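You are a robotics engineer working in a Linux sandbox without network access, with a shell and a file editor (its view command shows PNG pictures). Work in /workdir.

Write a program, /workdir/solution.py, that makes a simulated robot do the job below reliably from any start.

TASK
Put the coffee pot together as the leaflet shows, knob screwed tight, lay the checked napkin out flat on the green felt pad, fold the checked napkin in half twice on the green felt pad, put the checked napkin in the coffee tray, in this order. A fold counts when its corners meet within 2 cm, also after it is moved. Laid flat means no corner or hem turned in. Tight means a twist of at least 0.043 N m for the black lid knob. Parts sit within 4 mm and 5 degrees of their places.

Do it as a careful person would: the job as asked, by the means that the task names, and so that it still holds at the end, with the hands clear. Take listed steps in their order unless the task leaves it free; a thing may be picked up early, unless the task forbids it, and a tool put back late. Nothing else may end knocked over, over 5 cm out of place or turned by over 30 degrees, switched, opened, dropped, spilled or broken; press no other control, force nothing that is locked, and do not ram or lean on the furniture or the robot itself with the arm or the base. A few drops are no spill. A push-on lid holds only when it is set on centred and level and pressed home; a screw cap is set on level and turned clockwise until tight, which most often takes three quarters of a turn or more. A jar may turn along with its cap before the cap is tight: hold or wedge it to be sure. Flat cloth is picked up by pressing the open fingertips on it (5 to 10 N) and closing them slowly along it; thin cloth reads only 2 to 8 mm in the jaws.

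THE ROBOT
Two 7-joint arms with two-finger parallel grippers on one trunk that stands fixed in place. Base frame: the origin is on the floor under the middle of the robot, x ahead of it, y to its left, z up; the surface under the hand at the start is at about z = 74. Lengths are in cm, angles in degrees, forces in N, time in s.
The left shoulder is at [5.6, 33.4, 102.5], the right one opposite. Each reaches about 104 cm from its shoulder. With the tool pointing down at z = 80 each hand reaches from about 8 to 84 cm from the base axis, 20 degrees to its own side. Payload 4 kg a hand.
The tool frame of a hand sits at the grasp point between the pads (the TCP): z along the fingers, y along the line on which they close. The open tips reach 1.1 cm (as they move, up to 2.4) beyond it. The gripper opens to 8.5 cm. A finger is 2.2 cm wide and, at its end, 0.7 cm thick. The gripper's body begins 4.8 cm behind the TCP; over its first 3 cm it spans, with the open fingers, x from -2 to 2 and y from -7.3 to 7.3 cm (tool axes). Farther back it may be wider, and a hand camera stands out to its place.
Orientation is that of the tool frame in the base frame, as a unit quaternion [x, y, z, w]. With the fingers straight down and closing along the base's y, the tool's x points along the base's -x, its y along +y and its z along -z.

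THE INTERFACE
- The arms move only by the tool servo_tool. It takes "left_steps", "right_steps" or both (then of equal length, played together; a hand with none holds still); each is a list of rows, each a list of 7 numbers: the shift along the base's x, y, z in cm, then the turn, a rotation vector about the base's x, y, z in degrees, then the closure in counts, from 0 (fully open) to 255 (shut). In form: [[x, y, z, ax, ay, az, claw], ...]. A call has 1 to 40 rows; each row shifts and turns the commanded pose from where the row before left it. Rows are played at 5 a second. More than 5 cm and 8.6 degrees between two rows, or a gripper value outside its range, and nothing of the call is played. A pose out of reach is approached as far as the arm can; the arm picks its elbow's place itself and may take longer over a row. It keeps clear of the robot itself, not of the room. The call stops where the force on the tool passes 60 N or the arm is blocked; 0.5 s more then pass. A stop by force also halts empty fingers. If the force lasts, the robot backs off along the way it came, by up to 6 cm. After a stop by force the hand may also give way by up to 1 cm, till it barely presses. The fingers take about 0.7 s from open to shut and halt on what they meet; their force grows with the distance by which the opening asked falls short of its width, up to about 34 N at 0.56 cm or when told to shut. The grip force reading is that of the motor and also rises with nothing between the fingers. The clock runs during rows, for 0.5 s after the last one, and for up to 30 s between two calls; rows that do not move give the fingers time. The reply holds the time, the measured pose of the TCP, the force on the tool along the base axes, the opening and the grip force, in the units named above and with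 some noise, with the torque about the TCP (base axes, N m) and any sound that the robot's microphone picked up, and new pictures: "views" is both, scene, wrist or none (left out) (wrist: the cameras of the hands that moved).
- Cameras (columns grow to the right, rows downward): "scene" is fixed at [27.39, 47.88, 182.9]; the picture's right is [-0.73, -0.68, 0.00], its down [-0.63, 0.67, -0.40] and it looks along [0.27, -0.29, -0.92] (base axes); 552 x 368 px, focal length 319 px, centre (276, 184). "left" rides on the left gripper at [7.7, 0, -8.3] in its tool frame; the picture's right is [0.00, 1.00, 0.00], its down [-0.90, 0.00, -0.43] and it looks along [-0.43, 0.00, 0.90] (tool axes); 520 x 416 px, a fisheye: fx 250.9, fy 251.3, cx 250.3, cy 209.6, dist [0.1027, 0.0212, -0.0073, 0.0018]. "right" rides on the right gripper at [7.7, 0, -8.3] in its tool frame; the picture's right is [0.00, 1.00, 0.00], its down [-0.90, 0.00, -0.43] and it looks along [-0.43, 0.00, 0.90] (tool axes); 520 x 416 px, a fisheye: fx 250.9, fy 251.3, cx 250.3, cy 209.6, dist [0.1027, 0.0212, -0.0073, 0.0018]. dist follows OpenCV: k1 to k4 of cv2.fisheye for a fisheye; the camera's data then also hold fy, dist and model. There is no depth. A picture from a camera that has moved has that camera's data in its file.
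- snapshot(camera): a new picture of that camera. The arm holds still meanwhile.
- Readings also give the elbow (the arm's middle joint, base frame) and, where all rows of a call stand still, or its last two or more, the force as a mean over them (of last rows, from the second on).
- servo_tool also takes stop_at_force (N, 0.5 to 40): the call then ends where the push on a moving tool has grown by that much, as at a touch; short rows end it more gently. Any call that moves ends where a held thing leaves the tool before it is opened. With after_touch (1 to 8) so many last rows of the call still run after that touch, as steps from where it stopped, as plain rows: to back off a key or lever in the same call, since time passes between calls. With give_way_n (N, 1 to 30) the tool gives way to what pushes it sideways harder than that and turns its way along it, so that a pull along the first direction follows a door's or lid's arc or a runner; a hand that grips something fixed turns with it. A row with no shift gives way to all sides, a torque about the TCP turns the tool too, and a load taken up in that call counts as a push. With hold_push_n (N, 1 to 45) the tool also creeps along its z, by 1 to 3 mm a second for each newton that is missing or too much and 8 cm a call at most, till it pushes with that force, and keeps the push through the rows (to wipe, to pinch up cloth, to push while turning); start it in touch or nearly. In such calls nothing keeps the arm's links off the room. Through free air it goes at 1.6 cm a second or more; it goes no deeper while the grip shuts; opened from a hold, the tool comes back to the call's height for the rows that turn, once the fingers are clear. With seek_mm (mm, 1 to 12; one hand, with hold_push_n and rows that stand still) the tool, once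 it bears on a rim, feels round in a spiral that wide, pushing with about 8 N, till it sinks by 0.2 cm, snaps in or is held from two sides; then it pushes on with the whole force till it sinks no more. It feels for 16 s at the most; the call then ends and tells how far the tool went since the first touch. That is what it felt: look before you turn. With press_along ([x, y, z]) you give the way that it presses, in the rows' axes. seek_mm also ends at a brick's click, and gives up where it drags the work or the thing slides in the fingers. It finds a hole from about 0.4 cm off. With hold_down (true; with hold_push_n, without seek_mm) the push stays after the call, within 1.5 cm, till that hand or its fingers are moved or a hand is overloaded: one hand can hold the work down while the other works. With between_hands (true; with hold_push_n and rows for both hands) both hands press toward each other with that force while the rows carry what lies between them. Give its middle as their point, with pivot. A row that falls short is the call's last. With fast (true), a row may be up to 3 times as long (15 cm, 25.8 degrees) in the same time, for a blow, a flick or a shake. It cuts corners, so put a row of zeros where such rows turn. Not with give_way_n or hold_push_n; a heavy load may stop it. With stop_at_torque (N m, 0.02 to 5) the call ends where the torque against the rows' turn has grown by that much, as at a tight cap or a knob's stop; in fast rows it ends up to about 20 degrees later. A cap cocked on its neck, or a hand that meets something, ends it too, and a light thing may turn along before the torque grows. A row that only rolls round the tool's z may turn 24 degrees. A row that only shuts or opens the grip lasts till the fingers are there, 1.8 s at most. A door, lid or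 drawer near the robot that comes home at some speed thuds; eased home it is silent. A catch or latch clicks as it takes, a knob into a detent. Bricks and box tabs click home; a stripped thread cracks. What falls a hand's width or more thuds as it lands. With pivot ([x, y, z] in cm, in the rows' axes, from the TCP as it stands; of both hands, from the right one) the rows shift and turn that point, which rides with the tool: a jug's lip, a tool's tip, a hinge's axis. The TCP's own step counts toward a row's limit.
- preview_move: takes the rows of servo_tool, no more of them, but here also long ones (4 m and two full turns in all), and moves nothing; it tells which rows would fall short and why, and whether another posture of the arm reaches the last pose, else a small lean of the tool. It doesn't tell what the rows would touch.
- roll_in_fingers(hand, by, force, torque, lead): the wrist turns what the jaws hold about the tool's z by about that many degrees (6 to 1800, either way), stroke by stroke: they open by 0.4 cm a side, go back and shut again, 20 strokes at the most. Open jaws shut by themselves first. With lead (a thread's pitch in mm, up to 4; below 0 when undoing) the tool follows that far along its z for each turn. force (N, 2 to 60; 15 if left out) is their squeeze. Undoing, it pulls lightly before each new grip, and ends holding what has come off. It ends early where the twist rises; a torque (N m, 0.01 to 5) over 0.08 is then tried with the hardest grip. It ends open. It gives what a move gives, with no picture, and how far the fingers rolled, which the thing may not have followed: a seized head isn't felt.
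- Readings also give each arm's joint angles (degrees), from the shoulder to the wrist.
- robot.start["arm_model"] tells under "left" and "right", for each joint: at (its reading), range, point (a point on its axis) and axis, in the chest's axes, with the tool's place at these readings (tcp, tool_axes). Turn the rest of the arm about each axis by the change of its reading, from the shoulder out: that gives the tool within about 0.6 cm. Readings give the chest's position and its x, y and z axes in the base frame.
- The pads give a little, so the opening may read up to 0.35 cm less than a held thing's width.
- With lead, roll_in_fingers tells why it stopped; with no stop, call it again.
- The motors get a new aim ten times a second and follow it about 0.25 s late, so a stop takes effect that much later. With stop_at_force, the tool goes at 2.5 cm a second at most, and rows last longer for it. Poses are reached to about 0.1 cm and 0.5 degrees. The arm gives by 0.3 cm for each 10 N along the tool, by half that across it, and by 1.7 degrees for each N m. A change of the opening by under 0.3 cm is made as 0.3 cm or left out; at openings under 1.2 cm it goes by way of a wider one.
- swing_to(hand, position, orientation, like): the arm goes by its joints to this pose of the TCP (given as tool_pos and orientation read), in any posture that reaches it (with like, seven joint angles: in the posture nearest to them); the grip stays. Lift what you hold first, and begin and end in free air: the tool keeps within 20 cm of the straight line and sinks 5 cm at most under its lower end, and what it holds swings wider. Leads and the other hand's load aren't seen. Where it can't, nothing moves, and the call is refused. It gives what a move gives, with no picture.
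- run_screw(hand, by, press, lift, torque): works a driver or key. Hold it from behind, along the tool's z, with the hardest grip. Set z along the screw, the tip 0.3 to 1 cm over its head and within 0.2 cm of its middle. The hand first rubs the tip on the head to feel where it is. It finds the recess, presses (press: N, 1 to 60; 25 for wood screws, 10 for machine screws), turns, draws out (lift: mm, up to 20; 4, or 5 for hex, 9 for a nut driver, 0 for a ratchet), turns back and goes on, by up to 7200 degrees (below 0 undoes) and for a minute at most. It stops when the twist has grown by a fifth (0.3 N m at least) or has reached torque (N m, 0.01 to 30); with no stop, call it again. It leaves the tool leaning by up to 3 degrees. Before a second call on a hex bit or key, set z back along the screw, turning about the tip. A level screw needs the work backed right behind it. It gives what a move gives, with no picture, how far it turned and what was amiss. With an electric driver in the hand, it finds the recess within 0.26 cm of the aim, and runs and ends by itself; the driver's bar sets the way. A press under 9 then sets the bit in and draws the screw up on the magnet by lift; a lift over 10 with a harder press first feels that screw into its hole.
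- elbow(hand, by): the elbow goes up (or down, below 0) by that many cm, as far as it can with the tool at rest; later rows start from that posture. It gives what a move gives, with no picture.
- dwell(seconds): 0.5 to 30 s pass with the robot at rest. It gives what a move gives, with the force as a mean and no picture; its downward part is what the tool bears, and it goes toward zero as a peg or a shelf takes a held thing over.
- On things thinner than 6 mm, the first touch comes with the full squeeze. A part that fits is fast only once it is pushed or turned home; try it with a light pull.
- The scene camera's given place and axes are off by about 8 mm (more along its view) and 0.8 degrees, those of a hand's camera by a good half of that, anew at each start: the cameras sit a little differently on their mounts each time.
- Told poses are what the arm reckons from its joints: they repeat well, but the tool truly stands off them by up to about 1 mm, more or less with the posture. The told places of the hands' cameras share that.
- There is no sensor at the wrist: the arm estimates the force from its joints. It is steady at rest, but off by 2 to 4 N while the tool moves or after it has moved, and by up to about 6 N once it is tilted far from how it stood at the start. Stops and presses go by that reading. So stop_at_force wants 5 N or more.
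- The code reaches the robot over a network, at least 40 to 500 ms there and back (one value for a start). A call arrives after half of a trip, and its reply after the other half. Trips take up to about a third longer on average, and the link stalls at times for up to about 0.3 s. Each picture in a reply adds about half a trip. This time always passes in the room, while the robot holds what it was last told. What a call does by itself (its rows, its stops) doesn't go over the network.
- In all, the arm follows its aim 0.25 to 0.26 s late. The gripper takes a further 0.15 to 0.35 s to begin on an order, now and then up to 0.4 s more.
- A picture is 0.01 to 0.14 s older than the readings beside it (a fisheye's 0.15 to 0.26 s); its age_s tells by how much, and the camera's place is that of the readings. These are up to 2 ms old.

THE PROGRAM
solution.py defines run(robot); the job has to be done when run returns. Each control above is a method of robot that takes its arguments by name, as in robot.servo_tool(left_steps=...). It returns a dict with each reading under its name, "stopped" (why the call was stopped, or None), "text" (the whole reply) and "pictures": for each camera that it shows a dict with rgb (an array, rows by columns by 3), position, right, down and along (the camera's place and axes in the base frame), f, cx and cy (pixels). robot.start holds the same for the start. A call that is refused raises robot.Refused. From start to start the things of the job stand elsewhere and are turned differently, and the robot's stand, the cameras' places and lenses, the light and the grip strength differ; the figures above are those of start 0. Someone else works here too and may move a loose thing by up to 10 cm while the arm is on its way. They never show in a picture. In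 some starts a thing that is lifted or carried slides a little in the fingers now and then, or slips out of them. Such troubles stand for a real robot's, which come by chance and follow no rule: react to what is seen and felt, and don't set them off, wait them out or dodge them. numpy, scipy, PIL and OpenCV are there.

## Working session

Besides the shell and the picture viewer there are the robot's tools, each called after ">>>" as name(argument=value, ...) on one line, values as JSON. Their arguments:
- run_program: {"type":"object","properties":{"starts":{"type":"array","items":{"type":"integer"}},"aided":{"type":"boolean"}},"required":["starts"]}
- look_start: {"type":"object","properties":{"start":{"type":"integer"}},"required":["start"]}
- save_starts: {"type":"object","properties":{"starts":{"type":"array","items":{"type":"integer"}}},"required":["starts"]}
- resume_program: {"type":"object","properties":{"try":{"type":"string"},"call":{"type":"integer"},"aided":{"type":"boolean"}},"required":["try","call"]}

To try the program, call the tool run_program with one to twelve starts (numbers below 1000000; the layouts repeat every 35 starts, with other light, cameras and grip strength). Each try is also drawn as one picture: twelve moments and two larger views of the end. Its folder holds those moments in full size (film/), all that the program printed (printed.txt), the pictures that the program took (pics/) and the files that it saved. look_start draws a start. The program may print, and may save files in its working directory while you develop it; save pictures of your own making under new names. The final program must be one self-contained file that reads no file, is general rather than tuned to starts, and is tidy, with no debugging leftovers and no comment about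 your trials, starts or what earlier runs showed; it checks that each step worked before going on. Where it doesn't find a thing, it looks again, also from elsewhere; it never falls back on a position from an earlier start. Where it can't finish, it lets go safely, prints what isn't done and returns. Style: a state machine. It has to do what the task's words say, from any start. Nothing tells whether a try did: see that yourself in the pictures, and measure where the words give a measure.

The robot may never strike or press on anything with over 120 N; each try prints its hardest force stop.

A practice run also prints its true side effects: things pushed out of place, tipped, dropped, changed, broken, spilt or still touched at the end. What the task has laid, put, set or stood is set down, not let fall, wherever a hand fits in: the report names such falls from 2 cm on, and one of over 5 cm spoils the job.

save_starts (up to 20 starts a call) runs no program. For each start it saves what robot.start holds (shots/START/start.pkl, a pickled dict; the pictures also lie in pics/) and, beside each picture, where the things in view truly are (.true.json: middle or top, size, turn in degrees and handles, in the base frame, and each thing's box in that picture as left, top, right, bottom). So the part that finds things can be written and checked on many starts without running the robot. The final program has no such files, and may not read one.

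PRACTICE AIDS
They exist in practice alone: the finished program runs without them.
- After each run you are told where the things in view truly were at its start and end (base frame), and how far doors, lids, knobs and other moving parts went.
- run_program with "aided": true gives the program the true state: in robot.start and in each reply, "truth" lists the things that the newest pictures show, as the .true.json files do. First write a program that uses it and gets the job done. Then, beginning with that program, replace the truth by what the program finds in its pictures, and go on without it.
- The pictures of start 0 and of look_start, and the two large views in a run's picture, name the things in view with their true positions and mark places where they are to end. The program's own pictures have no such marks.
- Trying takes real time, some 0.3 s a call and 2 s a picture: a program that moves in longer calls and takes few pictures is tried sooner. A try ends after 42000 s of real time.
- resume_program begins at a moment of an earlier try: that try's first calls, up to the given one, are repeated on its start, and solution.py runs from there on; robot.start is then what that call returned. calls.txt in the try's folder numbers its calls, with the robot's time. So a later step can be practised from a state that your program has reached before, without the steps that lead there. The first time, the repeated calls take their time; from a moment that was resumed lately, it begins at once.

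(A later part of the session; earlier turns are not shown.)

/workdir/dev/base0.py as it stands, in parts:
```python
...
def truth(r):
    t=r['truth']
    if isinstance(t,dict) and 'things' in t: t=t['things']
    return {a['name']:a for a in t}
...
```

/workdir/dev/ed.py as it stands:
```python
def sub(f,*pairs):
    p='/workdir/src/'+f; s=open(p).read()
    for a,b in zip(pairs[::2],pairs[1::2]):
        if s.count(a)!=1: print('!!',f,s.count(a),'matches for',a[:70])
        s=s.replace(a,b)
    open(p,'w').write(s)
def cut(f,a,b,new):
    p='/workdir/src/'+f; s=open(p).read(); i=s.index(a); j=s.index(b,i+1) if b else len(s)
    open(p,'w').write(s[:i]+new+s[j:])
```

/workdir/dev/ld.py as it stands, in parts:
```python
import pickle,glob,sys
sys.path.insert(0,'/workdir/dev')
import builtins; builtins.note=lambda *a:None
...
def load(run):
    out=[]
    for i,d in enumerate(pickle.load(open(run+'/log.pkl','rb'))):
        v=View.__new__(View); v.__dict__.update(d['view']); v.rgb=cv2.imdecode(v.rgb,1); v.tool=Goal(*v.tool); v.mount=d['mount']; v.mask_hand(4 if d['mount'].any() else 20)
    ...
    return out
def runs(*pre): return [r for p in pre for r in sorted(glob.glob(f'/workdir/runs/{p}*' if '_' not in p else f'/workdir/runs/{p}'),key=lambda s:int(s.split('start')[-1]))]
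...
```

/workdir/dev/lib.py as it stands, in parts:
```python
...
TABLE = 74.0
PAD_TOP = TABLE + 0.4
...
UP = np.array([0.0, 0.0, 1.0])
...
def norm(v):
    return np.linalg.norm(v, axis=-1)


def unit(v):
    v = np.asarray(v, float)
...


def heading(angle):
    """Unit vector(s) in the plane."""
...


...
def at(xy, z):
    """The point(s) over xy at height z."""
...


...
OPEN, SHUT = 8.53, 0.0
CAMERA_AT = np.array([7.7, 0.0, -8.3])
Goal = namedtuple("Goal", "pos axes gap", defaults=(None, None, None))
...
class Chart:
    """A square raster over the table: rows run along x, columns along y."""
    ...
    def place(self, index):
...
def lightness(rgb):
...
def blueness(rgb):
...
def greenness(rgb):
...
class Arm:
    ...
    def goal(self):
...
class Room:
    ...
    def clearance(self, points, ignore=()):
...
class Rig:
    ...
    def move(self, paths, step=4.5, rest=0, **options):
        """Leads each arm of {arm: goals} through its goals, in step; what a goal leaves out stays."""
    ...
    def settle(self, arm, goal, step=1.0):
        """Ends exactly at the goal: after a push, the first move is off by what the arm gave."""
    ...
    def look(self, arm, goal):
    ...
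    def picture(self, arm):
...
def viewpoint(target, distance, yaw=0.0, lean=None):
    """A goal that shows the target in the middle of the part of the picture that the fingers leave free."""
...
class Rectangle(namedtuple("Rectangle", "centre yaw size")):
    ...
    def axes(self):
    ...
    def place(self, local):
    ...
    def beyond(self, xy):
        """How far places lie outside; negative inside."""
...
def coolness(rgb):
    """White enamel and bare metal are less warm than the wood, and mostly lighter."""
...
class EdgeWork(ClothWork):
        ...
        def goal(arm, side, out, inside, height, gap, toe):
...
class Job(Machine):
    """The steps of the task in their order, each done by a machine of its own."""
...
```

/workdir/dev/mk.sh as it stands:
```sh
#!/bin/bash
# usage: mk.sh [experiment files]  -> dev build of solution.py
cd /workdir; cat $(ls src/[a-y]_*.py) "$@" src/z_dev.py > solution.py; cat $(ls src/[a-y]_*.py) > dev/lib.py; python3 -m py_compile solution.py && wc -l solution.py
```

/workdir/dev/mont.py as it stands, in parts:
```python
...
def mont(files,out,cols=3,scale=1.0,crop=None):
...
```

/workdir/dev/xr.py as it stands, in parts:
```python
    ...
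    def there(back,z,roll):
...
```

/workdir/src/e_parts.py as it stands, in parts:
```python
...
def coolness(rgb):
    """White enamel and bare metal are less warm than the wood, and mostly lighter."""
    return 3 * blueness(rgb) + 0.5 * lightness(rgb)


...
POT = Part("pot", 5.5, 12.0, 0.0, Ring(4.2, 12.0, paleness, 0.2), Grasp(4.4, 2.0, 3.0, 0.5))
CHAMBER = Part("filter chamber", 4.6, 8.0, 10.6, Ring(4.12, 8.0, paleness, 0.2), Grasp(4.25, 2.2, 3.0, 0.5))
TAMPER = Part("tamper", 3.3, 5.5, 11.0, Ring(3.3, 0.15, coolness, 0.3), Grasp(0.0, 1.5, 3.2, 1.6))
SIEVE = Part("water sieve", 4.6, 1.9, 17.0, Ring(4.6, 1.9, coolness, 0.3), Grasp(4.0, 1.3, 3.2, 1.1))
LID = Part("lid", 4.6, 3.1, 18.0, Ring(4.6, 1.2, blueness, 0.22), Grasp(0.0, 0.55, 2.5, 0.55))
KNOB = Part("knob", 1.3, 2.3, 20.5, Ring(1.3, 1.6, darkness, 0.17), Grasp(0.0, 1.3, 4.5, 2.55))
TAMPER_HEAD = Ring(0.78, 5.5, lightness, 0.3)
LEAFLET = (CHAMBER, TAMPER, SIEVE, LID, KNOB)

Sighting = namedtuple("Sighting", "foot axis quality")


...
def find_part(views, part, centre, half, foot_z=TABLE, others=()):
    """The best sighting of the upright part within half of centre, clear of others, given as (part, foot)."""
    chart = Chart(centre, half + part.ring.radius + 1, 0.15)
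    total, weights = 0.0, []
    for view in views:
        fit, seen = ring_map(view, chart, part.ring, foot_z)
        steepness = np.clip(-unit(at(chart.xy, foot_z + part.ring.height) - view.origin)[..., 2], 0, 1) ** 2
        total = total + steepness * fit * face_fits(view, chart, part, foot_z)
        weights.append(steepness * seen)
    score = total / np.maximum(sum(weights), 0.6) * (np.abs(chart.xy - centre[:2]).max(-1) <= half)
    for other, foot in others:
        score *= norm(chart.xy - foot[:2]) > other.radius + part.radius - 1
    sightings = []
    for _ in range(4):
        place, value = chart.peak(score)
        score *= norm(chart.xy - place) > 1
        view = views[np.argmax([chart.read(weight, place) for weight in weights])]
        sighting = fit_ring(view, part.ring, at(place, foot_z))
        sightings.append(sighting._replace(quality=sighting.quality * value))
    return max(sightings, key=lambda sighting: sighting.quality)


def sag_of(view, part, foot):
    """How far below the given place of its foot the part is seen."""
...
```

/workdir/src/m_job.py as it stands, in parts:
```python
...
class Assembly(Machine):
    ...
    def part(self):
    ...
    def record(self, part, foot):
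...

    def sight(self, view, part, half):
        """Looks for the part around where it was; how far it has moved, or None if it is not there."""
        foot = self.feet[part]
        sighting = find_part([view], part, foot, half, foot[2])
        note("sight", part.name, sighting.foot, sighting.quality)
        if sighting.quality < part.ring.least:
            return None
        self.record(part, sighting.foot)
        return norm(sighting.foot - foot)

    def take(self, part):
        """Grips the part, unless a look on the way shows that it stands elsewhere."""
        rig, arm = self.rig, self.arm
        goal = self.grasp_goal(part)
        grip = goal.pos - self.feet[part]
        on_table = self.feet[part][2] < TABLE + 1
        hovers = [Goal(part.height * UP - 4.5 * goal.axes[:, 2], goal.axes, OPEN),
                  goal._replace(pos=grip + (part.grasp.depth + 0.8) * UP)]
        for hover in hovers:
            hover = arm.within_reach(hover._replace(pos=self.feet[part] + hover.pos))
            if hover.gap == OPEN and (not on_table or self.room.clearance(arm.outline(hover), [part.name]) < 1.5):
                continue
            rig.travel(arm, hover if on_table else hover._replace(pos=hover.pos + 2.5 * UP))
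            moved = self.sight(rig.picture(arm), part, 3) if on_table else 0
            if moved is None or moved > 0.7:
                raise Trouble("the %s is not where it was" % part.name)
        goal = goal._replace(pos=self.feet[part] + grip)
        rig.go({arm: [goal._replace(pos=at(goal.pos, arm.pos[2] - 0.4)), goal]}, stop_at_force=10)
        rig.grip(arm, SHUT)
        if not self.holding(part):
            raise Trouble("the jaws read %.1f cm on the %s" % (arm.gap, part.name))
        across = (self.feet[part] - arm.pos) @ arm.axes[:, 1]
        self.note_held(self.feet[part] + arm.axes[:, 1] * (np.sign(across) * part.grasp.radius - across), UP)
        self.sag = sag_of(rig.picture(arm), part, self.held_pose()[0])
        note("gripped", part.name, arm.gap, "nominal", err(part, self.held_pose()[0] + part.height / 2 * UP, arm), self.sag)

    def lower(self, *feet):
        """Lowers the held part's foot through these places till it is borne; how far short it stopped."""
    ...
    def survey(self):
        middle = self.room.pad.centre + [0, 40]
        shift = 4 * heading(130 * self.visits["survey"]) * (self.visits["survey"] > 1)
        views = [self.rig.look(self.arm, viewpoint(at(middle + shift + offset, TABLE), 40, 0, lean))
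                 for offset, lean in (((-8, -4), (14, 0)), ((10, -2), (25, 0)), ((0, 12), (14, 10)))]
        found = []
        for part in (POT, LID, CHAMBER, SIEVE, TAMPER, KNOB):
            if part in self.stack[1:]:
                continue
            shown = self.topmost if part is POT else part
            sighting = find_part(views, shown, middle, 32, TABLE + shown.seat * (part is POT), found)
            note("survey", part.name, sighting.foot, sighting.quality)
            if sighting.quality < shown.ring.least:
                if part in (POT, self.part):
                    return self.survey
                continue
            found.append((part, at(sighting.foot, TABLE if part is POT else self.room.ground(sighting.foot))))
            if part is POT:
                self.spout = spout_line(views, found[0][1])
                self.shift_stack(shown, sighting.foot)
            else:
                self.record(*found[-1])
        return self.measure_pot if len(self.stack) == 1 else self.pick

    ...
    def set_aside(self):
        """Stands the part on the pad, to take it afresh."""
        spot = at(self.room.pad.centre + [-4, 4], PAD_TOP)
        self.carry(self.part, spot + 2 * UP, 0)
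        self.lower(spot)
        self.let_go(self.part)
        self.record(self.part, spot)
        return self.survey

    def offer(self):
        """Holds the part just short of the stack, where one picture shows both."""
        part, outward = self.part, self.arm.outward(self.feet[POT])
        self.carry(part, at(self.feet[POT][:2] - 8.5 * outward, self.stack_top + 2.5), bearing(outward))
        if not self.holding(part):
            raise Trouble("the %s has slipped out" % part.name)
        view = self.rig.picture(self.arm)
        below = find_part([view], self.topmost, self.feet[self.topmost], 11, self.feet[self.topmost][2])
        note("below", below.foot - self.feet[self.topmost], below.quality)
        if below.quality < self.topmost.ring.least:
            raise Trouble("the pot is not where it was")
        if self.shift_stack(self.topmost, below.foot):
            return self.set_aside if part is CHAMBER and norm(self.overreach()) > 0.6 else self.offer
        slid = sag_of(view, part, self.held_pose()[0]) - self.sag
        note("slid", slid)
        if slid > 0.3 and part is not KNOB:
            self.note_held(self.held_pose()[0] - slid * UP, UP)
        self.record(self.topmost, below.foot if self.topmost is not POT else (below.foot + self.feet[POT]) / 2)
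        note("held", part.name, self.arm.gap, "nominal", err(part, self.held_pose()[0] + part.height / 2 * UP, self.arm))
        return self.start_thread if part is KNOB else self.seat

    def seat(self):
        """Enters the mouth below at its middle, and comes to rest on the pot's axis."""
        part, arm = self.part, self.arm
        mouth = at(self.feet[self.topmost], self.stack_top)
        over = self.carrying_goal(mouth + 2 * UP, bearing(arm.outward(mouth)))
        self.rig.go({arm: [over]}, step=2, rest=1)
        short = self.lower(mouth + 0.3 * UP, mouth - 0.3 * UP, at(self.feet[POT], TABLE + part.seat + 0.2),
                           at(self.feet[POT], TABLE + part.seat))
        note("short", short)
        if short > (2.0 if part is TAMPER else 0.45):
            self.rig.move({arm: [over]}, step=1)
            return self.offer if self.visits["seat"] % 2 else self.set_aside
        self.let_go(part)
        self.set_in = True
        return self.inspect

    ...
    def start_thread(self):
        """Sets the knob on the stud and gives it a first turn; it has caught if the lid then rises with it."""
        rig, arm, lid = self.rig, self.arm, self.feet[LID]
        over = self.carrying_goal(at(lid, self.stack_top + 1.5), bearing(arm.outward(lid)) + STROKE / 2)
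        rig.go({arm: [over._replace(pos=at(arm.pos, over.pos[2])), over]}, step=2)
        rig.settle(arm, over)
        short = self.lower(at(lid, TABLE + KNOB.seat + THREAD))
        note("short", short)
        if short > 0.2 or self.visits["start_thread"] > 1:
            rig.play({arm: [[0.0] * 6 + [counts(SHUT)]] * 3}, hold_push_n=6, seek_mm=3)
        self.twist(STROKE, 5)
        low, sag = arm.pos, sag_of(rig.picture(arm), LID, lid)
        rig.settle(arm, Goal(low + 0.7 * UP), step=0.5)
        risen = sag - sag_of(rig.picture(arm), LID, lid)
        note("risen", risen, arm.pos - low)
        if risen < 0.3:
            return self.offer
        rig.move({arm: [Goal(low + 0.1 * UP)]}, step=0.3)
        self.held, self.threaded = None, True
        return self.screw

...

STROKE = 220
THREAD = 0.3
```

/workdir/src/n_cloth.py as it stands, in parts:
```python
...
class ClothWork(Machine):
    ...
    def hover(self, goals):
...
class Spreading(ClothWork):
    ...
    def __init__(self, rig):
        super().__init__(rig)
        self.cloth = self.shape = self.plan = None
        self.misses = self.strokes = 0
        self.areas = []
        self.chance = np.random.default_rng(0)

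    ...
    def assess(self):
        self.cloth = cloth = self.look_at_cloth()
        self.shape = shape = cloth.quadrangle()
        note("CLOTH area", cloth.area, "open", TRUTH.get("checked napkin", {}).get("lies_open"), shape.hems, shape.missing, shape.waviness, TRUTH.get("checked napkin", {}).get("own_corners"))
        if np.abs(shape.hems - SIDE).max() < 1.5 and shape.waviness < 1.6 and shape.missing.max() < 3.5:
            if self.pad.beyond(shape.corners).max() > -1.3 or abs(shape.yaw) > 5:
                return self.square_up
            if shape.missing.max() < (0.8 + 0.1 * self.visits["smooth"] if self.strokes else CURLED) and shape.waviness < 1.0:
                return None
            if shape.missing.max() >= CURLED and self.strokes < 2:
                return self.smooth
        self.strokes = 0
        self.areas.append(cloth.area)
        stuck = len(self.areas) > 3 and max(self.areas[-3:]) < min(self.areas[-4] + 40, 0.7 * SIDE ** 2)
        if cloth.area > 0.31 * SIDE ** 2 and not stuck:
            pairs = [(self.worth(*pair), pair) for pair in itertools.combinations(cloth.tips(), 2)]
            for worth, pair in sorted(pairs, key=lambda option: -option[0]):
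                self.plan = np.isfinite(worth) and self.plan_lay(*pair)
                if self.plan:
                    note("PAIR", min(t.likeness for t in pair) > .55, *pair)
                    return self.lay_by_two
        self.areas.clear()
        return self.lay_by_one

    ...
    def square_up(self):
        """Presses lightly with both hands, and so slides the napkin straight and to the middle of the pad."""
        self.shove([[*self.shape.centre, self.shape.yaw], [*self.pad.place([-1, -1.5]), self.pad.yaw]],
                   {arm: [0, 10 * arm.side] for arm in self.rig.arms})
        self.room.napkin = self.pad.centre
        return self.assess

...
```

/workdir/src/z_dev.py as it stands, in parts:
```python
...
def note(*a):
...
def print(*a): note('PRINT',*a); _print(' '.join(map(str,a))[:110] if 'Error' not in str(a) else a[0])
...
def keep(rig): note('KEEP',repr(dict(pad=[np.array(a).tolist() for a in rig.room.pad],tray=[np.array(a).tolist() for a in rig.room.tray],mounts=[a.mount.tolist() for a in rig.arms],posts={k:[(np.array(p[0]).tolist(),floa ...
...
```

```bash
cd /workdir; cp -r src dev/src_bak7; cat > dev/e1.py <<'E'
import sys; sys.path.insert(0,'/workdir/dev')
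from ed import *
sub('e_parts.py','''    """White enamel and bare metal are less warm than the wood, and mostly lighter."""
    return 3 * blueness(rgb) + 0.5 * lightness(rgb)''','''    """White enamel and bare metal are less warm than the wood, less green than the felt, and mostly lighter."""
    return 3 * blueness(rgb) + 0.5 * lightness(rgb) - 3 * np.maximum(greenness(rgb) - 0.12, 0)''',
'''    chart = Chart(centre, half + part.ring.radius + 1, 0.15)''','''    chart = Chart(centre, np.max(half) + part.ring.radius + 1, 0.15)''',
'''(np.abs(chart.xy - centre[:2]).max(-1) <= half)''','''(np.abs(chart.xy - centre[:2]) <= half).all(-1)''',
'''LEAFLET = (CHAMBER, TAMPER, SIEVE, LID, KNOB)
''','''LEAFLET = (CHAMBER, TAMPER, SIEVE, LID, KNOB)
THREAD = 0.3  # how far the knob sinks as it is screwed on
STROKE = 220  # how far the wrist turns it at a time
''')
cut('m_job.py','''

STROKE = 220''',None,'')
sub('m_job.py',
'''        hovers = [Goal(part.height * UP - 4.5 * goal.axes[:, 2], goal.axes, OPEN),''',
'''        hovers = [Goal(part.height * UP - goal.axes @ [CAMERA_AT[0], 0, 4.5], goal.axes, OPEN),''',
'''            moved = self.sight(rig.picture(arm), part, 3) if on_table else 0
''','''            moved = self.sight(rig.picture(arm), part, 0.45 * (part is KNOB and hover.gap < OPEN)) if on_table else 0
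''',
'''    def sight(self, view, part, half):
        """Looks for the part around where it was; how far it has moved, or None if it is not there."""
        foot = self.feet[part]
        sighting = find_part([view], part, foot, half, foot[2])''','''    def sight(self, view, part, blur=0.0):
        """Follows the part if it has moved by more than the view's blur; how far, or None if it is not there."""
        foot = self.feet[part]
        sighting = find_part([view], part, foot, 3, foot[2])''',
'''        self.record(part, sighting.foot)
        return norm(sighting.foot - foot)''','''        if norm(sighting.foot - foot) > blur:
            self.record(part, sighting.foot)
        return norm(sighting.foot - foot)''',
'''        middle = self.room.pad.centre + [0, 40]
        shift = 4 * heading(130 * self.visits["survey"]) * (self.visits["survey"] > 1)
        views = [self.rig.look(self.arm, viewpoint(at(middle + shift + offset, TABLE), 40, 0, lean))
                 for offset, lean in (((-8, -4), (14, 0)), ((10, -2), (25, 0)), ((0, 12), (14, 10)))]
''','''        """Finds the pot and the loose parts; where one is missing, it looks again, and over the pad as well."""
        again = self.visits["survey"] > 1
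        lookouts = [((-8, 36), (14, 0)), ((10, 38), (25, 0)), ((0, 52), (14, 10))] + [((-4, 8), (14, 0))] * again
        centre = self.room.pad.centre + 4 * again * heading(130 * self.visits["survey"])
        views = [self.rig.look(self.arm, viewpoint(at(centre + offset, TABLE), 40, 0, lean)) for offset, lean in lookouts]
        middle, half = self.room.pad.centre + [1, 38 - 12 * again], (23, 28 + 12 * again)
''',
'''find_part(views, shown, middle, 32,''','''find_part(views, shown, middle, half,''',
'''        """Stands the part on the pad, to take it afresh."""
        spot = at(self.room.pad.centre + [-4, 4], PAD_TOP)
''','''        """Stands the part where there is most room, to take it afresh."""
        spots = at(self.room.pad.centre + list(itertools.product(range(-14, 7, 4), range(26, 51, 4))), TABLE)
        spot = max(spots, key=lambda spot: self.room.clearance(spot[None], [self.part.name]) - norm(spot) / 20)
''',
'''        if slid > 0.3 and part is not KNOB:''','''        if slid > 0.3 and part in (CHAMBER, SIEVE):''',
'''        short = self.lower(mouth + 0.3 * UP, mouth - 0.3 * UP, at(self.feet[POT], TABLE + part.seat + 0.2),
                           at(self.feet[POT], TABLE + part.seat))
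''','''        place = at(self.feet[POT], TABLE + part.seat)
        way = [mouth + 0.3 * UP, mouth - 0.3 * UP, place + 0.2 * UP]
        if part is SIEVE:  # the outer finger has to pass the chamber's rim
            aside = 0.15 * (2 - self.visits["seat"] % 2) * unit(at(arm.pos - mouth, 0))
            way = [mouth + aside + height * UP for height in (0.3, -1.0)]
        short = self.lower(*way, place)
''',
'''        low, sag = arm.pos, sag_of(rig.picture(arm), LID, lid)
        rig.settle(arm, Goal(low + 0.7 * UP), step=0.5)
        risen = sag - sag_of(rig.picture(arm), LID, lid)
        note("risen", risen, arm.pos - low)
        if risen < 0.3:
            return self.offer
        rig.move({arm: [Goal(low + 0.1 * UP)]}, step=0.3)
''','''        low = arm.pos
        rig.settle(arm, Goal(low + 1.7 * UP), step=0.5)
        view = rig.picture(arm)
        stayed, risen = (find_part([view], LID, lid, 0.5, lid[2] + rise).quality for rise in (0, 1.7))
        note("risen", stayed, risen, arm.pos - low)
        if risen < stayed:
            return self.offer
        rig.move({arm: [Goal(low + 0.1 * UP)]}, step=0.3, stop_at_force=10)
''')
sub('n_cloth.py','''            if self.pad.beyond(shape.corners).max() > -1.3 or abs(shape.yaw) > 5:
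''','''            astray = norm(shape.centre - self.home) > 1 or abs(shape.yaw) > 2
            if abs(shape.yaw) > 5 or (astray and self.pad.beyond(shape.corners).max() > -1.3):
''','''[*self.pad.place([-1, -1.5]), self.pad.yaw]''','''[*self.home, self.pad.yaw]''',
'''        self.cloth = self.shape = self.plan = None
''','''        self.home = self.pad.place([-1, -1.2])
        self.cloth = self.shape = self.plan = None
''')
E
python3 dev/e1.py; tail -3 src/m_job.py; cat > dev/x_asm.py <<'E'

def spread(self): keep(self.rig); self.done=4; return None
Job.spread=spread
E
dev/mk.sh dev/x_asm.py; cd dev; cat > t_pd.py <<'E'
from ld import *
for r in runs('096_start5','096_start74'):
    V=[v for v in load(r) if v.tag.startswith('look<survey')][-9:]
    for k in (0,3,6):
        t=np.array(V[k+2].truth['water sieve']['centre']); s=find_part(V[k:k+3],SIEVE,t+[0,10,0],20); print(r[-8:],s.foot-t,s.quality)
E
python3 t_pd.py
```

```text
        self.let_go(KNOB)
        self.set_in = True
        return self.inspect
2032 solution.py
6_start5 [-0.13 -0.66 -1.3 ] 0.12577704607950332
6_start5 [ 0.09 -0.61 -1.3 ] 0.11080880314468175
6_start5 [-0.13 -0.52 -1.3 ] 0.0938615520347547
_start74 [-0.06 -0.41 -1.3 ] 0.6192223664640871
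_start74 [ 0.03 -0.35 -1.3 ] 0.5855773691329489
_start74 [-0.05 -0.34 -1.3 ] 0.6728528442380195
```

```bash
cd /workdir/dev; cat > t_pd.py <<'E'
from ld import *
ims=[]
for r in runs('096_start5','096_start74'):
    V=[v for v in load(r) if v.tag.startswith('look<survey')][-9:]
    v=V[0]; f=v.rgb.astype(np.float32)
    g=lambda a,lo,hi: cv2.cvtColor(np.uint8(np.clip((a-lo)/(hi-lo),0,1)*255),cv2.COLOR_GRAY2RGB)
    ims+=[v.rgb,g(coolness(f),1,3.2),g(greenness(f),-.1,.4)]
mont(ims,'o.png',3,1.0)
E
python3 t_pd.py
```

```text
(no output)
```

View /workdir/dev/o.png

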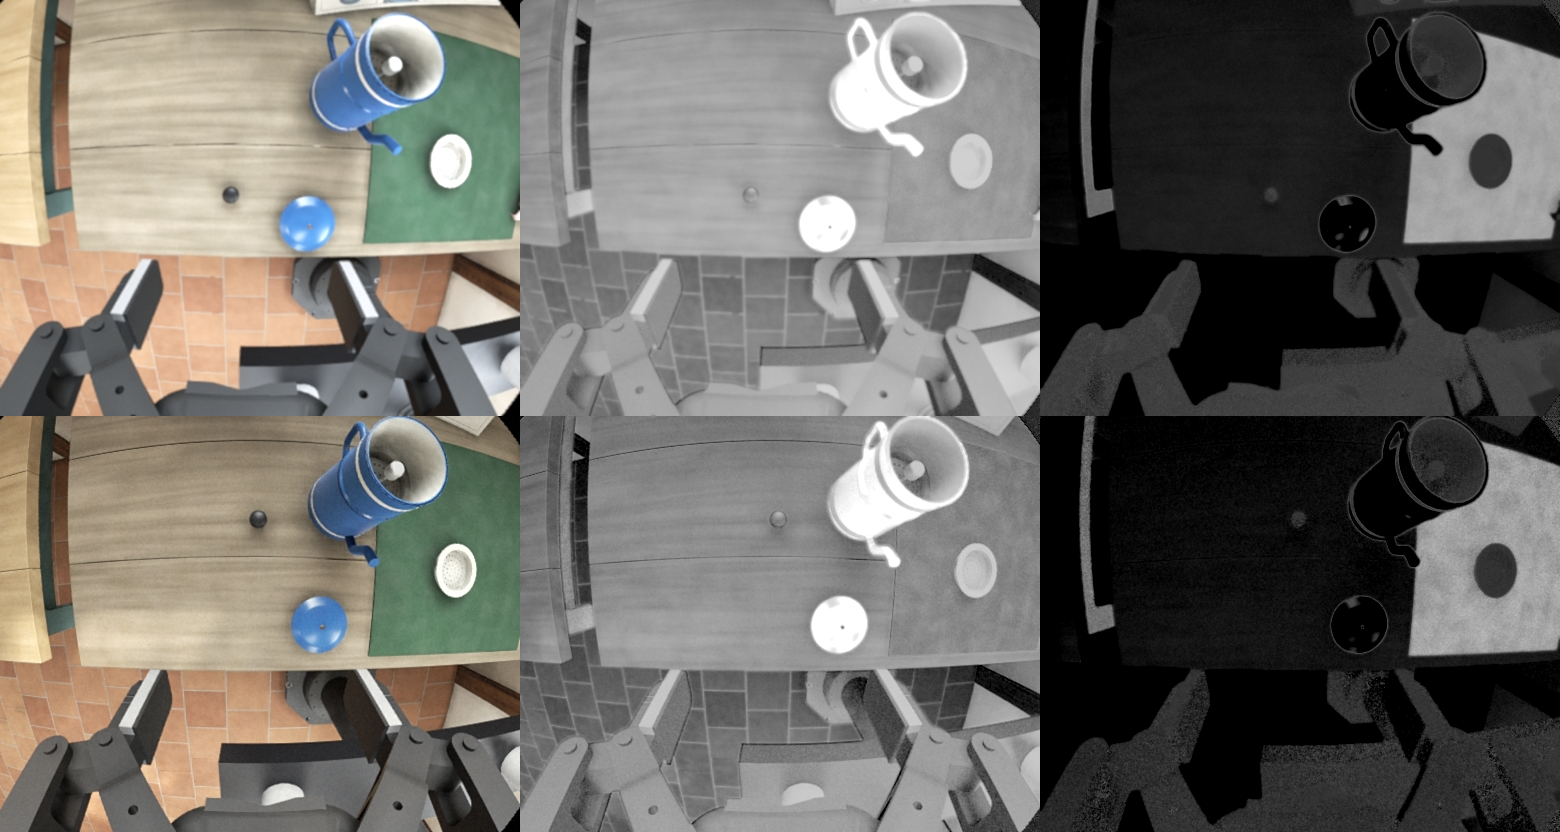

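>>> run_program(starts=[5,74,14,70,105,106,107,108,109,110,111,112], aided=true)

```text
start 5: the program ran to its end; ended at 460 s after 271 calls; force stops 0; side effects: none; picture: runs/097_start5/film.png
truly, at the start (base frame, cm): blue enamel pot middle [67.5, 29.8, 80.0], turned 24.0 degrees; filter chamber middle [75.0, 46.5, 78.0], turned 94.0 degrees; coffee tamper middle [61.5, 45.4, 76.7], turned 124.0 degrees; water sieve middle [51.8, 60.1, 74.9], turned -166.0 degrees; enamel lid middle [47.2, 35.0, 75.5], turned -18.0 degrees; black lid knob middle [51.9, 47.5, 75.1], turned -37.0 degrees; checked napkin middle [56.9, -21.4, 75.5], its own corners [[49.5, -11.1, 74.5], [47.5, -18.6, 75.4], [66.1, -27.6, 74.1], [58.1, -14.6, 75.8]], 24% lying open; green felt pad top [63.0, 5.3, 74.4], turned -90.0 degrees; coffee tray top [89.7, -28.6, 74.5], turned -68.0 degrees
truly, at the end (base frame, cm): blue enamel pot middle [67.6, 29.9, 80.0], turned 23.0 degrees; filter chamber middle [67.8, 30.1, 88.6], turned 76.0 degrees; coffee tamper middle [68.0, 30.0, 87.7], turned 93.0 degrees; water sieve middle [65.0, 47.4, 74.9], turned 105.0 degrees; enamel lid middle [47.2, 35.0, 75.5], turned -18.0 degrees; black lid knob middle [51.9, 47.5, 75.1], turned -37.0 degrees; checked napkin middle [56.9, -21.4, 75.5], its own corners [[49.5, -11.1, 74.5], [47.5, -18.6, 75.4], [66.1, -27.6, 74.1], [58.1, -14.6, 75.8]], 24% lying open; green felt pad top [63.0, 5.3, 74.4], turned -90.0 degrees; coffee tray top [89.7, -28.6, 74.5], turned -68.0 degrees
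Not done: putting the coffee pot together; laying the napkin out flat; folding the napkin twice; putting the n

start 74: the program ran to its end; ended at 362 s after 170 calls; force stops 0; side effects: none; picture: runs/097_start74/film.png
truly, at the start (base frame, cm): blue enamel pot middle [62.9, 25.7, 80.0], turned 3.0 degrees; filter chamber middle [74.4, 39.5, 78.0], turned -179.0 degrees; coffee tamper middle [64.3, 53.5, 76.7], turned -34.0 degrees; water sieve middle [44.0, 41.1, 74.9], turned 82.0 degrees; enamel lid middle [44.2, 28.9, 75.5], turned -4.0 degrees; black lid knob middle [60.3, 38.9, 75.1], turned -51.0 degrees; checked napkin middle [48.8, -38.3, 75.7], its own corners [[39.8, -28.1, 77.2], [38.9, -34.6, 75.0], [57.0, -41.7, 74.1], [51.0, -33.8, 74.7]], 25% lying open; green felt pad top [58.0, 0.3, 74.4], turned -90.0 degrees; coffee tray top [80.2, -31.1, 74.5], turned -54.0 degrees
truly, at the end (base frame, cm): blue enamel pot middle [62.9, 25.7, 80.0], turned 3.0 degrees; filter chamber middle [63.2, 25.6, 88.6], turned 167.0 degrees; enamel lid middle [63.3, 25.3, 93.5], turned 129.0 degrees; black lid knob middle [63.3, 25.3, 95.7], turned 161.0 degrees; checked napkin middle [48.8, -38.3, 75.7], its own corners [[39.8, -28.1, 77.2], [38.9, -34.6, 75.0], [57.0, -41.7, 74.1], [51.0, -33.8, 74.7]], 25% lying open; green felt pad top [58.0, 0.3, 74.4], turned -90.0 degrees; coffee tray top [80.2, -31.1, 74.5], turned -54.0 degrees

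start 14: the program ran to its end; ended at 335 s after 165 calls; force stops 0; side effects: none; picture: runs/097_start14/film.png
truly, at the start (base frame, cm): blue enamel pot middle [65.1, 20.4, 80.0], turned 8.0 degrees; filter chamber middle [66.8, 35.6, 78.0], turned -86.0 degrees; coffee tamper middle [63.9, 48.9, 76.7], turned -88.0 degrees; water sieve middle [51.6, 49.4, 74.9], turned 11.0 degrees; enamel lid middle [44.1, 27.0, 75.5], turned 164.0 degrees; black lid knob middle [53.7, 31.8, 75.1], turned -87.0 degrees; checked napkin middle [47.7, -38.5, 76.0], its own corners [[40.4, -29.7, 74.1], [37.3, -39.1, 74.7], [58.4, -42.7, 74.1], [52.2, -31.3, 75.6]], 28% lying open; green felt pad top [58.0, -4.7, 74.4], turned -90.0 degrees; coffee tray top [78.9, -39.7, 74.5], turned -99.0 degrees
truly, at the end (base frame, cm): blue enamel pot middle [65.1, 20.4, 80.0], turned 8.0 degrees; filter chamber middle [65.4, 20.3, 88.6], turned -99.0 degrees; enamel lid middle [65.4, 20.1, 93.5], turned 7.0 degrees; black lid knob middle [65.4, 20.1, 95.7], turned -140.0 degrees; checked napkin middle [47.7, -38.5, 76.0], its own corners [[40.4, -29.7, 74.1], [37.3, -39.1, 74.7], [58.4, -42.7, 74.1], [52.2, -31.3, 75.6]], 28% lying open; green felt pad top [58.0, -4.7, 74.4], turned -90.0 degrees; coffee tray top [78.9, -39.7, 74.5], turned -99.0 degrees; leaflet middle [92.2, 25.6, 87.3], turned -89.0 degrees
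pick: the tamper is not where it was

start 70: the program ran to its end; ended at 370 s after 156 calls; force stops 0; side effects: none; picture: runs/097_start70/film.png
truly, at the start (base frame, cm): blue enamel pot middle [68.5, 41.0, 80.0], turned 4.0 degrees; filter chamber middle [67.9, 66.3, 78.0], turned -10.0 degrees; coffee tamper middle [57.4, 54.8, 76.7], turned -101.0 degrees; water sieve middle [46.2, 59.4, 74.9], turned 87.0 degrees; enamel lid middle [40.1, 39.5, 75.5], turned -43.0 degrees; black lid knob middle [46.9, 68.3, 75.1], turned 116.0 degrees; checked napkin middle [49.2, -12.9, 75.8], its own corners [[43.3, -4.1, 74.1], [40.6, -12.7, 74.6], [50.3, -15.0, 79.6], [51.6, -5.1, 74.1]], 20% lying open; green felt pad top [58.0, 15.3, 74.4], turned -90.0 degrees; coffee tray top [84.9, -15.4, 74.5], turned -112.0 degrees
truly, at the end (base frame, cm): blue enamel pot middle [68.5, 41.0, 80.0], turned 4.0 degrees; filter chamber middle [68.9, 41.0, 88.6], turned -34.0 degrees; water sieve middle [69.1, 41.0, 91.9], turned 22.0 degrees; enamel lid middle [69.2, 41.0, 93.5], turned 124.0 degrees; black lid knob middle [69.2, 41.0, 95.7], turned 3.0 degrees; checked napkin middle [49.2, -12.9, 75.8], its own corners [[43.3, -4.1, 74.1], [40.6, -12.7, 74.6], [50.3, -15.0, 79.6], [51.6, -5.1, 74.1]], 20% lying open; green felt pad top [58.0, 15.3, 74.4], turned -90.0 degrees; coffee tray top [84.9, -15.4, 74.5], turned -112.0 degrees; leaflet middle [90.6, 41.9, 87.3], turned -91.0 degrees

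start 105: the program ran to its end; ended at 377 s after 174 calls; force stops 0; side effects: none; picture: runs/097_start105/film.png
truly, at the start (base frame, cm): blue enamel pot middle [68.5, 41.0, 80.0], turned 4.0 degrees; filter chamber middle [67.9, 66.3, 78.0], turned -10.0 degrees; coffee tamper middle [57.4, 54.8, 76.7], turned -101.0 degrees; water sieve middle [46.2, 59.4, 74.9], turned 87.0 degrees; enamel lid middle [40.1, 39.5, 75.5], turned -43.0 degrees; black lid knob middle [46.9, 68.3, 75.1], turned 116.0 degrees; checked napkin middle [49.2, -12.9, 75.8], its own corners [[43.3, -4.1, 74.1], [40.6, -12.7, 74.6], [50.3, -15.0, 79.6], [51.6, -5.1, 74.1]], 20% lying open; green felt pad top [58.0, 15.3, 74.4], turned -90.0 degrees; coffee tray top [84.9, -15.4, 74.5], turned -112.0 degrees
truly, at the end (base frame, cm): blue enamel pot middle [68.5, 41.0, 80.0], turned 4.0 degrees; filter chamber middle [68.8, 41.1, 88.6], turned -34.0 degrees; enamel lid middle [68.9, 41.1, 93.5], turned 123.0 degrees; black lid knob middle [68.9, 41.1, 95.7], turned 3.0 degrees; checked napkin middle [49.2, -12.9, 75.8], its own corners [[43.3, -4.1, 74.1], [40.6, -12.7, 74.6], [50.3, -15.0, 79.6], [51.6, -5.1, 74.1]], 20% lying open; green felt pad top [58.0, 15.3, 74.4], turned -90.0 degrees; coffee tray top [84.9, -15.4, 74.5], turned -112.0 degrees; leaflet middle [90.6, 41.9, 87.3], turned -91.0 degrees

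start 106: the program ran to its end; ended at 366 s after 181 calls; force stops 0; side effects: none; picture: runs/097_start106/film.png
truly, at the start (base frame, cm): blue enamel pot middle [65.6, 41.9, 80.0], turned -3.0 degrees; filter chamber middle [72.8, 59.4, 78.0], turned 3.0 degrees; coffee tamper middle [58.7, 53.6, 76.7], turned -78.0 degrees; water sieve middle [44.7, 63.5, 74.9], turned 30.0 degrees; enamel lid middle [44.8, 42.1, 75.5], turned -172.0 degrees; black lid knob middle [55.6, 72.8, 75.1], turned -65.0 degrees; checked napkin middle [49.9, -21.1, 75.7], its own corners [[43.6, -12.6, 74.4], [40.6, -18.7, 75.1], [61.1, -23.3, 74.1], [53.5, -15.2, 74.1]], 23% lying open; green felt pad top [58.0, 15.3, 74.4], turned -90.0 degrees; coffee tray top [83.2, -15.6, 74.5], turned -86.0 degrees
truly, at the end (base frame, cm): blue enamel pot middle [65.6, 41.9, 80.0], turned -3.0 degrees; filter chamber middle [66.0, 42.0, 88.6], turned -9.0 degrees; water sieve middle [66.1, 41.9, 91.9], turned -68.0 degrees; enamel lid middle [66.3, 41.9, 93.5], turned -44.0 degrees; black lid knob middle [66.3, 41.9, 95.7], turned -173.0 degrees; checked napkin middle [49.9, -21.1, 75.7], its own corners [[43.6, -12.6, 74.4], [40.6, -18.7, 75.1], [61.1, -23.3, 74.1], [53.5, -15.2, 74.1]], 23% lying open; green felt pad top [58.0, 15.3, 74.4], turned -90.0 degrees; coffee tray top [83.2, -15.6, 74.5], turned -86.0 degrees; leaflet middle [87.7, 28.8, 87.3], turned -90.0 degrees

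start 107: the program ran to its end; ended at 409 s after 185 calls; force stops 0; side effects: none; picture: runs/097_start107/film.png
truly, at the start (base frame, cm): blue enamel pot middle [73.8, 36.0, 80.0], turned 4.0 degrees; filter chamber middle [73.4, 59.9, 78.0], turned 114.0 degrees; coffee tamper middle [58.1, 40.0, 76.7], turned -81.0 degrees; water sieve middle [55.2, 61.4, 74.9], turned -57.0 degrees; enamel lid middle [46.5, 34.7, 75.5], turned 156.0 degrees; black lid knob middle [70.5, 48.4, 75.1], turned -158.0 degrees; checked napkin middle [56.4, -25.2, 75.9], its own corners [[50.4, -14.8, 74.1], [46.7, -23.6, 74.9], [62.7, -26.1, 75.9], [57.3, -21.1, 74.4]], 20% lying open; green felt pad top [63.0, 10.3, 74.4], turned -90.0 degrees; coffee tray top [82.4, -24.2, 74.5], turned -65.0 degrees
truly, at the end (base frame, cm): blue enamel pot middle [71.8, 38.2, 80.0], turned 7.0 degrees; filter chamber middle [72.1, 38.3, 88.6], turned 116.0 degrees; water sieve middle [72.3, 38.2, 91.9], turned 132.0 degrees; enamel lid middle [72.4, 38.1, 93.5], turned -2.0 degrees; black lid knob middle [72.4, 38.1, 95.7], turned 34.0 degrees; checked napkin middle [56.4, -25.2, 75.9], its own corners [[50.4, -14.8, 74.1], [46.7, -23.6, 74.9], [62.7, -26.1, 75.9], [57.3, -21.1, 74.4]], 20% lying open; green felt pad top [63.0, 10.3, 74.4], turned -90.0 degrees; coffee tray top [82.4, -24.2, 74.5], turned -65.0 degrees; leaflet middle [98.7, 30.8, 87.3], turned -90.0 degrees
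draw_pot: the pot is not where it was

start 108: the program ran to its end; ended at 344 s after 205 calls; force stops 0; side effects: none; picture: runs/097_start108/film.png
truly, at the start (base frame, cm): blue enamel pot middle [65.5, 25.6, 80.0], turned 5.0 degrees; filter chamber middle [74.2, 49.6, 78.0], turned -169.0 degrees; coffee tamper middle [51.0, 38.2, 76.7], turned -113.0 degrees; water sieve middle [55.7, 50.9, 74.9], turned -74.0 degrees; enamel lid middle [47.4, 23.9, 75.5], turned 102.0 degrees; black lid knob middle [43.2, 39.4, 75.1], turned 148.0 degrees; checked napkin middle [47.8, -29.4, 75.9], its own corners [[45.2, -19.9, 74.1], [38.5, -26.3, 74.2], [52.6, -30.5, 77.5], [50.9, -24.6, 74.7]], 19% lying open; green felt pad top [58.0, 0.3, 74.4], turned -90.0 degrees; coffee tray top [77.7, -37.0, 74.5], turned -113.0 degrees; coffee tray middle [77.7, -37.0, 75.5], turned -113.0 degrees
truly, at the end (base frame, cm): blue enamel pot middle [65.5, 25.6, 80.0], turned 5.0 degrees; filter chamber middle [65.8, 25.7, 88.6], turned 169.0 degrees; coffee tamper middle [65.9, 25.6, 87.7], turned -127.0 degrees; water sieve middle [55.9, 38.3, 74.9], turned -122.0 degrees; enamel lid middle [47.4, 23.9, 75.5], turned 102.0 degrees; black lid knob middle [43.2, 39.4, 75.1], turned 148.0 degrees; checked napkin middle [47.8, -29.4, 75.9], its own corners [[45.2, -19.9, 74.1], [38.5, -26.3, 74.2], [52.6, -30.5, 77.5], [50.9, -24.6, 74.7]], 19% lying open; green felt pad top [58.0, 0.3, 74.4], turned -90.0 degrees; coffee tray top [77.7, -37.0, 74.5], turned -113.0 degrees; coffee tray middle [77.7, -37.0, 75.5], turned -113.0 degrees
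Not done: putting the coffee pot together; laying the napkin out flat; folding the napkin twice; putting the n

start 109: the program ran to its end; ended at 346 s after 207 calls; force stops 0; side effects: none; picture: runs/097_start109/film.png
truly, at the start (base frame, cm): blue enamel pot middle [62.9, 25.7, 80.0], turned 3.0 degrees; filter chamber middle [74.4, 39.5, 78.0], turned -179.0 degrees; coffee tamper middle [64.3, 53.5, 76.7], turned -34.0 degrees; water sieve middle [44.0, 41.1, 74.9], turned 82.0 degrees; enamel lid middle [44.2, 28.9, 75.5], turned -4.0 degrees; black lid knob middle [60.3, 38.9, 75.1], turned -51.0 degrees; checked napkin middle [48.8, -38.3, 75.7], its own corners [[39.8, -28.1, 77.2], [38.9, -34.6, 75.0], [57.0, -41.7, 74.1], [51.0, -33.8, 74.7]], 25% lying open; green felt pad top [58.0, 0.3, 74.4], turned -90.0 degrees; coffee tray top [80.2, -31.1, 74.5], turned -54.0 degrees; coffee tray middle [80.2, -31.1, 75.5], turned -54.0 degrees
truly, at the end (base frame, cm): blue enamel pot middle [62.9, 25.7, 80.0], turned 3.0 degrees; filter chamber middle [63.2, 25.9, 88.6], turned 168.0 degrees; coffee tamper middle [63.3, 25.7, 87.7], turned -62.0 degrees; water sieve middle [44.1, 46.3, 74.9], turned -8.0 degrees; enamel lid middle [44.2, 28.9, 75.5], turned -4.0 degrees; black lid knob middle [60.3, 38.9, 75.1], turned -51.0 degrees; checked napkin middle [48.8, -38.3, 75.7], its own corners [[39.8, -28.1, 77.2], [38.9, -34.6, 75.0], [57.0, -41.7, 74.1], [51.0, -33.8, 74.7]], 25% lying open; green felt pad top [58.0, 0.3, 74.4], turned -90.0 degrees; coffee tray top [80.2, -31.1, 74.5], turned -54.0 degrees
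Not done: putting the coffee pot together; laying the napkin out flat; folding the napkin twice; putting the n

start 110: the program ran to its end; ended at 436 s after 187 calls; force stops 0; side effects: none; picture: runs/097_start110/film.png
truly, at the start (base frame, cm): blue enamel pot middle [67.5, 29.8, 80.0], turned 24.0 degrees; filter chamber middle [75.0, 46.5, 78.0], turned 94.0 degrees; coffee tamper middle [61.5, 45.4, 76.7], turned 124.0 degrees; water sieve middle [51.8, 60.1, 74.9], turned -166.0 degrees; enamel lid middle [47.2, 35.0, 75.5], turned -18.0 degrees; black lid knob middle [51.9, 47.5, 75.1], turned -37.0 degrees; checked napkin middle [56.9, -21.4, 75.5], its own corners [[49.5, -11.1, 74.5], [47.5, -18.6, 75.4], [66.1, -27.6, 74.1], [58.1, -14.6, 75.8]], 24% lying open; green felt pad top [63.0, 5.3, 74.4], turned -90.0 degrees; coffee tray top [89.7, -28.6, 74.5], turned -68.0 degrees
truly, at the end (base frame, cm): blue enamel pot middle [67.5, 29.9, 80.0], turned 24.0 degrees; filter chamber middle [67.8, 29.9, 88.6], turned 76.0 degrees; water sieve middle [68.0, 29.9, 91.9], turned -85.0 degrees; enamel lid middle [68.0, 29.7, 93.5], turned -179.0 degrees; black lid knob middle [68.0, 29.7, 95.7], turned -103.0 degrees; checked napkin middle [56.9, -21.4, 75.5], its own corners [[49.5, -11.1, 74.5], [47.5, -18.6, 75.4], [66.1, -27.6, 74.1], [58.1, -14.6, 75.8]], 24% lying open; green felt pad top [63.0, 5.3, 74.4], turned -90.0 degrees; coffee tray top [89.7, -28.6, 74.5], turned -68.0 degrees

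start 111: the program ran to its end; ended at 318 s after 153 calls; force stops 0; side effects: none; picture: runs/097_start111/film.png
truly, at the start (base frame, cm): blue enamel pot middle [65.7, 30.9, 80.0], turned -23.0 degrees; filter chamber middle [64.2, 56.2, 78.0], turned -9.0 degrees; coffee tamper middle [59.9, 45.7, 76.7], turned 90.0 degrees; water sieve middle [45.4, 42.1, 74.9], turned -94.0 degrees; enamel lid middle [45.1, 28.4, 75.5], turned -84.0 degrees; black lid knob middle [46.5, 54.9, 75.1], turned 83.0 degrees; checked napkin middle [48.2, -25.6, 76.1], its own corners [[44.6, -15.5, 74.1], [42.4, -24.4, 76.1], [49.9, -27.5, 78.4], [50.7, -18.9, 75.2]], 19% lying open; green felt pad top [58.0, 5.3, 74.4], turned -90.0 degrees; coffee tray top [82.0, -27.7, 74.5], turned -59.0 degrees
truly, at the end (base frame, cm): blue enamel pot middle [65.7, 30.9, 80.0], turned -23.0 degrees; filter chamber middle [66.0, 30.7, 88.6], turned -36.0 degrees; enamel lid middle [66.3, 30.6, 93.5], turned 107.0 degrees; black lid knob middle [66.3, 30.6, 95.7], turned -12.0 degrees; checked napkin middle [48.2, -25.6, 76.1], its own corners [[44.6, -15.5, 74.1], [42.4, -24.4, 76.1], [49.9, -27.5, 78.4], [50.7, -18.9, 75.2]], 19% lying open; green felt pad top [58.0, 5.3, 74.4], turned -90.0 degrees; coffee tray top [82.0, -27.7, 74.5], turned -59.0 degrees; leaflet middle [92.6, 14.2, 87.3], turned -96.0 degrees

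start 112: the program ran to its end; ended at 416 s after 218 calls; force stops 0; side effects: none; picture: runs/097_start112/film.png
truly, at the start (base frame, cm): blue enamel pot middle [68.4, 40.0, 80.0], turned -3.0 degrees; filter chamber middle [67.9, 52.7, 78.0], turned -81.0 degrees; coffee tamper middle [50.1, 54.6, 76.7], turned 36.0 degrees; water sieve middle [50.0, 67.5, 74.9], turned 104.0 degrees; enamel lid middle [46.3, 39.4, 75.5], turned -94.0 degrees; black lid knob middle [62.7, 63.2, 75.1], turned 28.0 degrees; checked napkin middle [48.9, -18.4, 76.1], its own corners [[41.9, -8.6, 74.1], [40.3, -19.7, 74.1], [50.7, -18.5, 80.0], [50.6, -11.0, 74.1]], 20% lying open; green felt pad top [58.0, 15.3, 74.4], turned -90.0 degrees; coffee tray top [75.4, -18.1, 74.5], turned -87.0 degrees
truly, at the end (base frame, cm): blue enamel pot middle [68.4, 40.0, 80.0], turned -3.0 degrees; filter chamber middle [68.7, 40.2, 88.6], turned -93.0 degrees; coffee tamper middle [68.8, 40.2, 87.7], turned 15.0 degrees; water sieve middle [44.0, 57.4, 74.9], turned -56.0 degrees; enamel lid middle [46.3, 39.4, 75.5], turned -94.0 degrees; black lid knob middle [62.7, 63.2, 75.1], turned 28.0 degrees; checked napkin middle [48.9, -18.4, 76.1], its own corners [[41.9, -8.6, 74.1], [40.3, -19.7, 74.1], [50.7, -18.5, 80.0], [50.6, -11.0, 74.1]], 20% lying open; green felt pad top [58.0, 15.3, 74.4], turned -90.0 degrees; coffee tray top [75.4, -18.1, 74.5], turned -87.0 degrees; coffee tray middle [75.4, -18.1, 75.5], turned -87.0 degrees
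pick: the water sieve is not where it was
Not done: putting the coffee pot together; laying the napkin out flat; folding the napkin twice; putting the n
```

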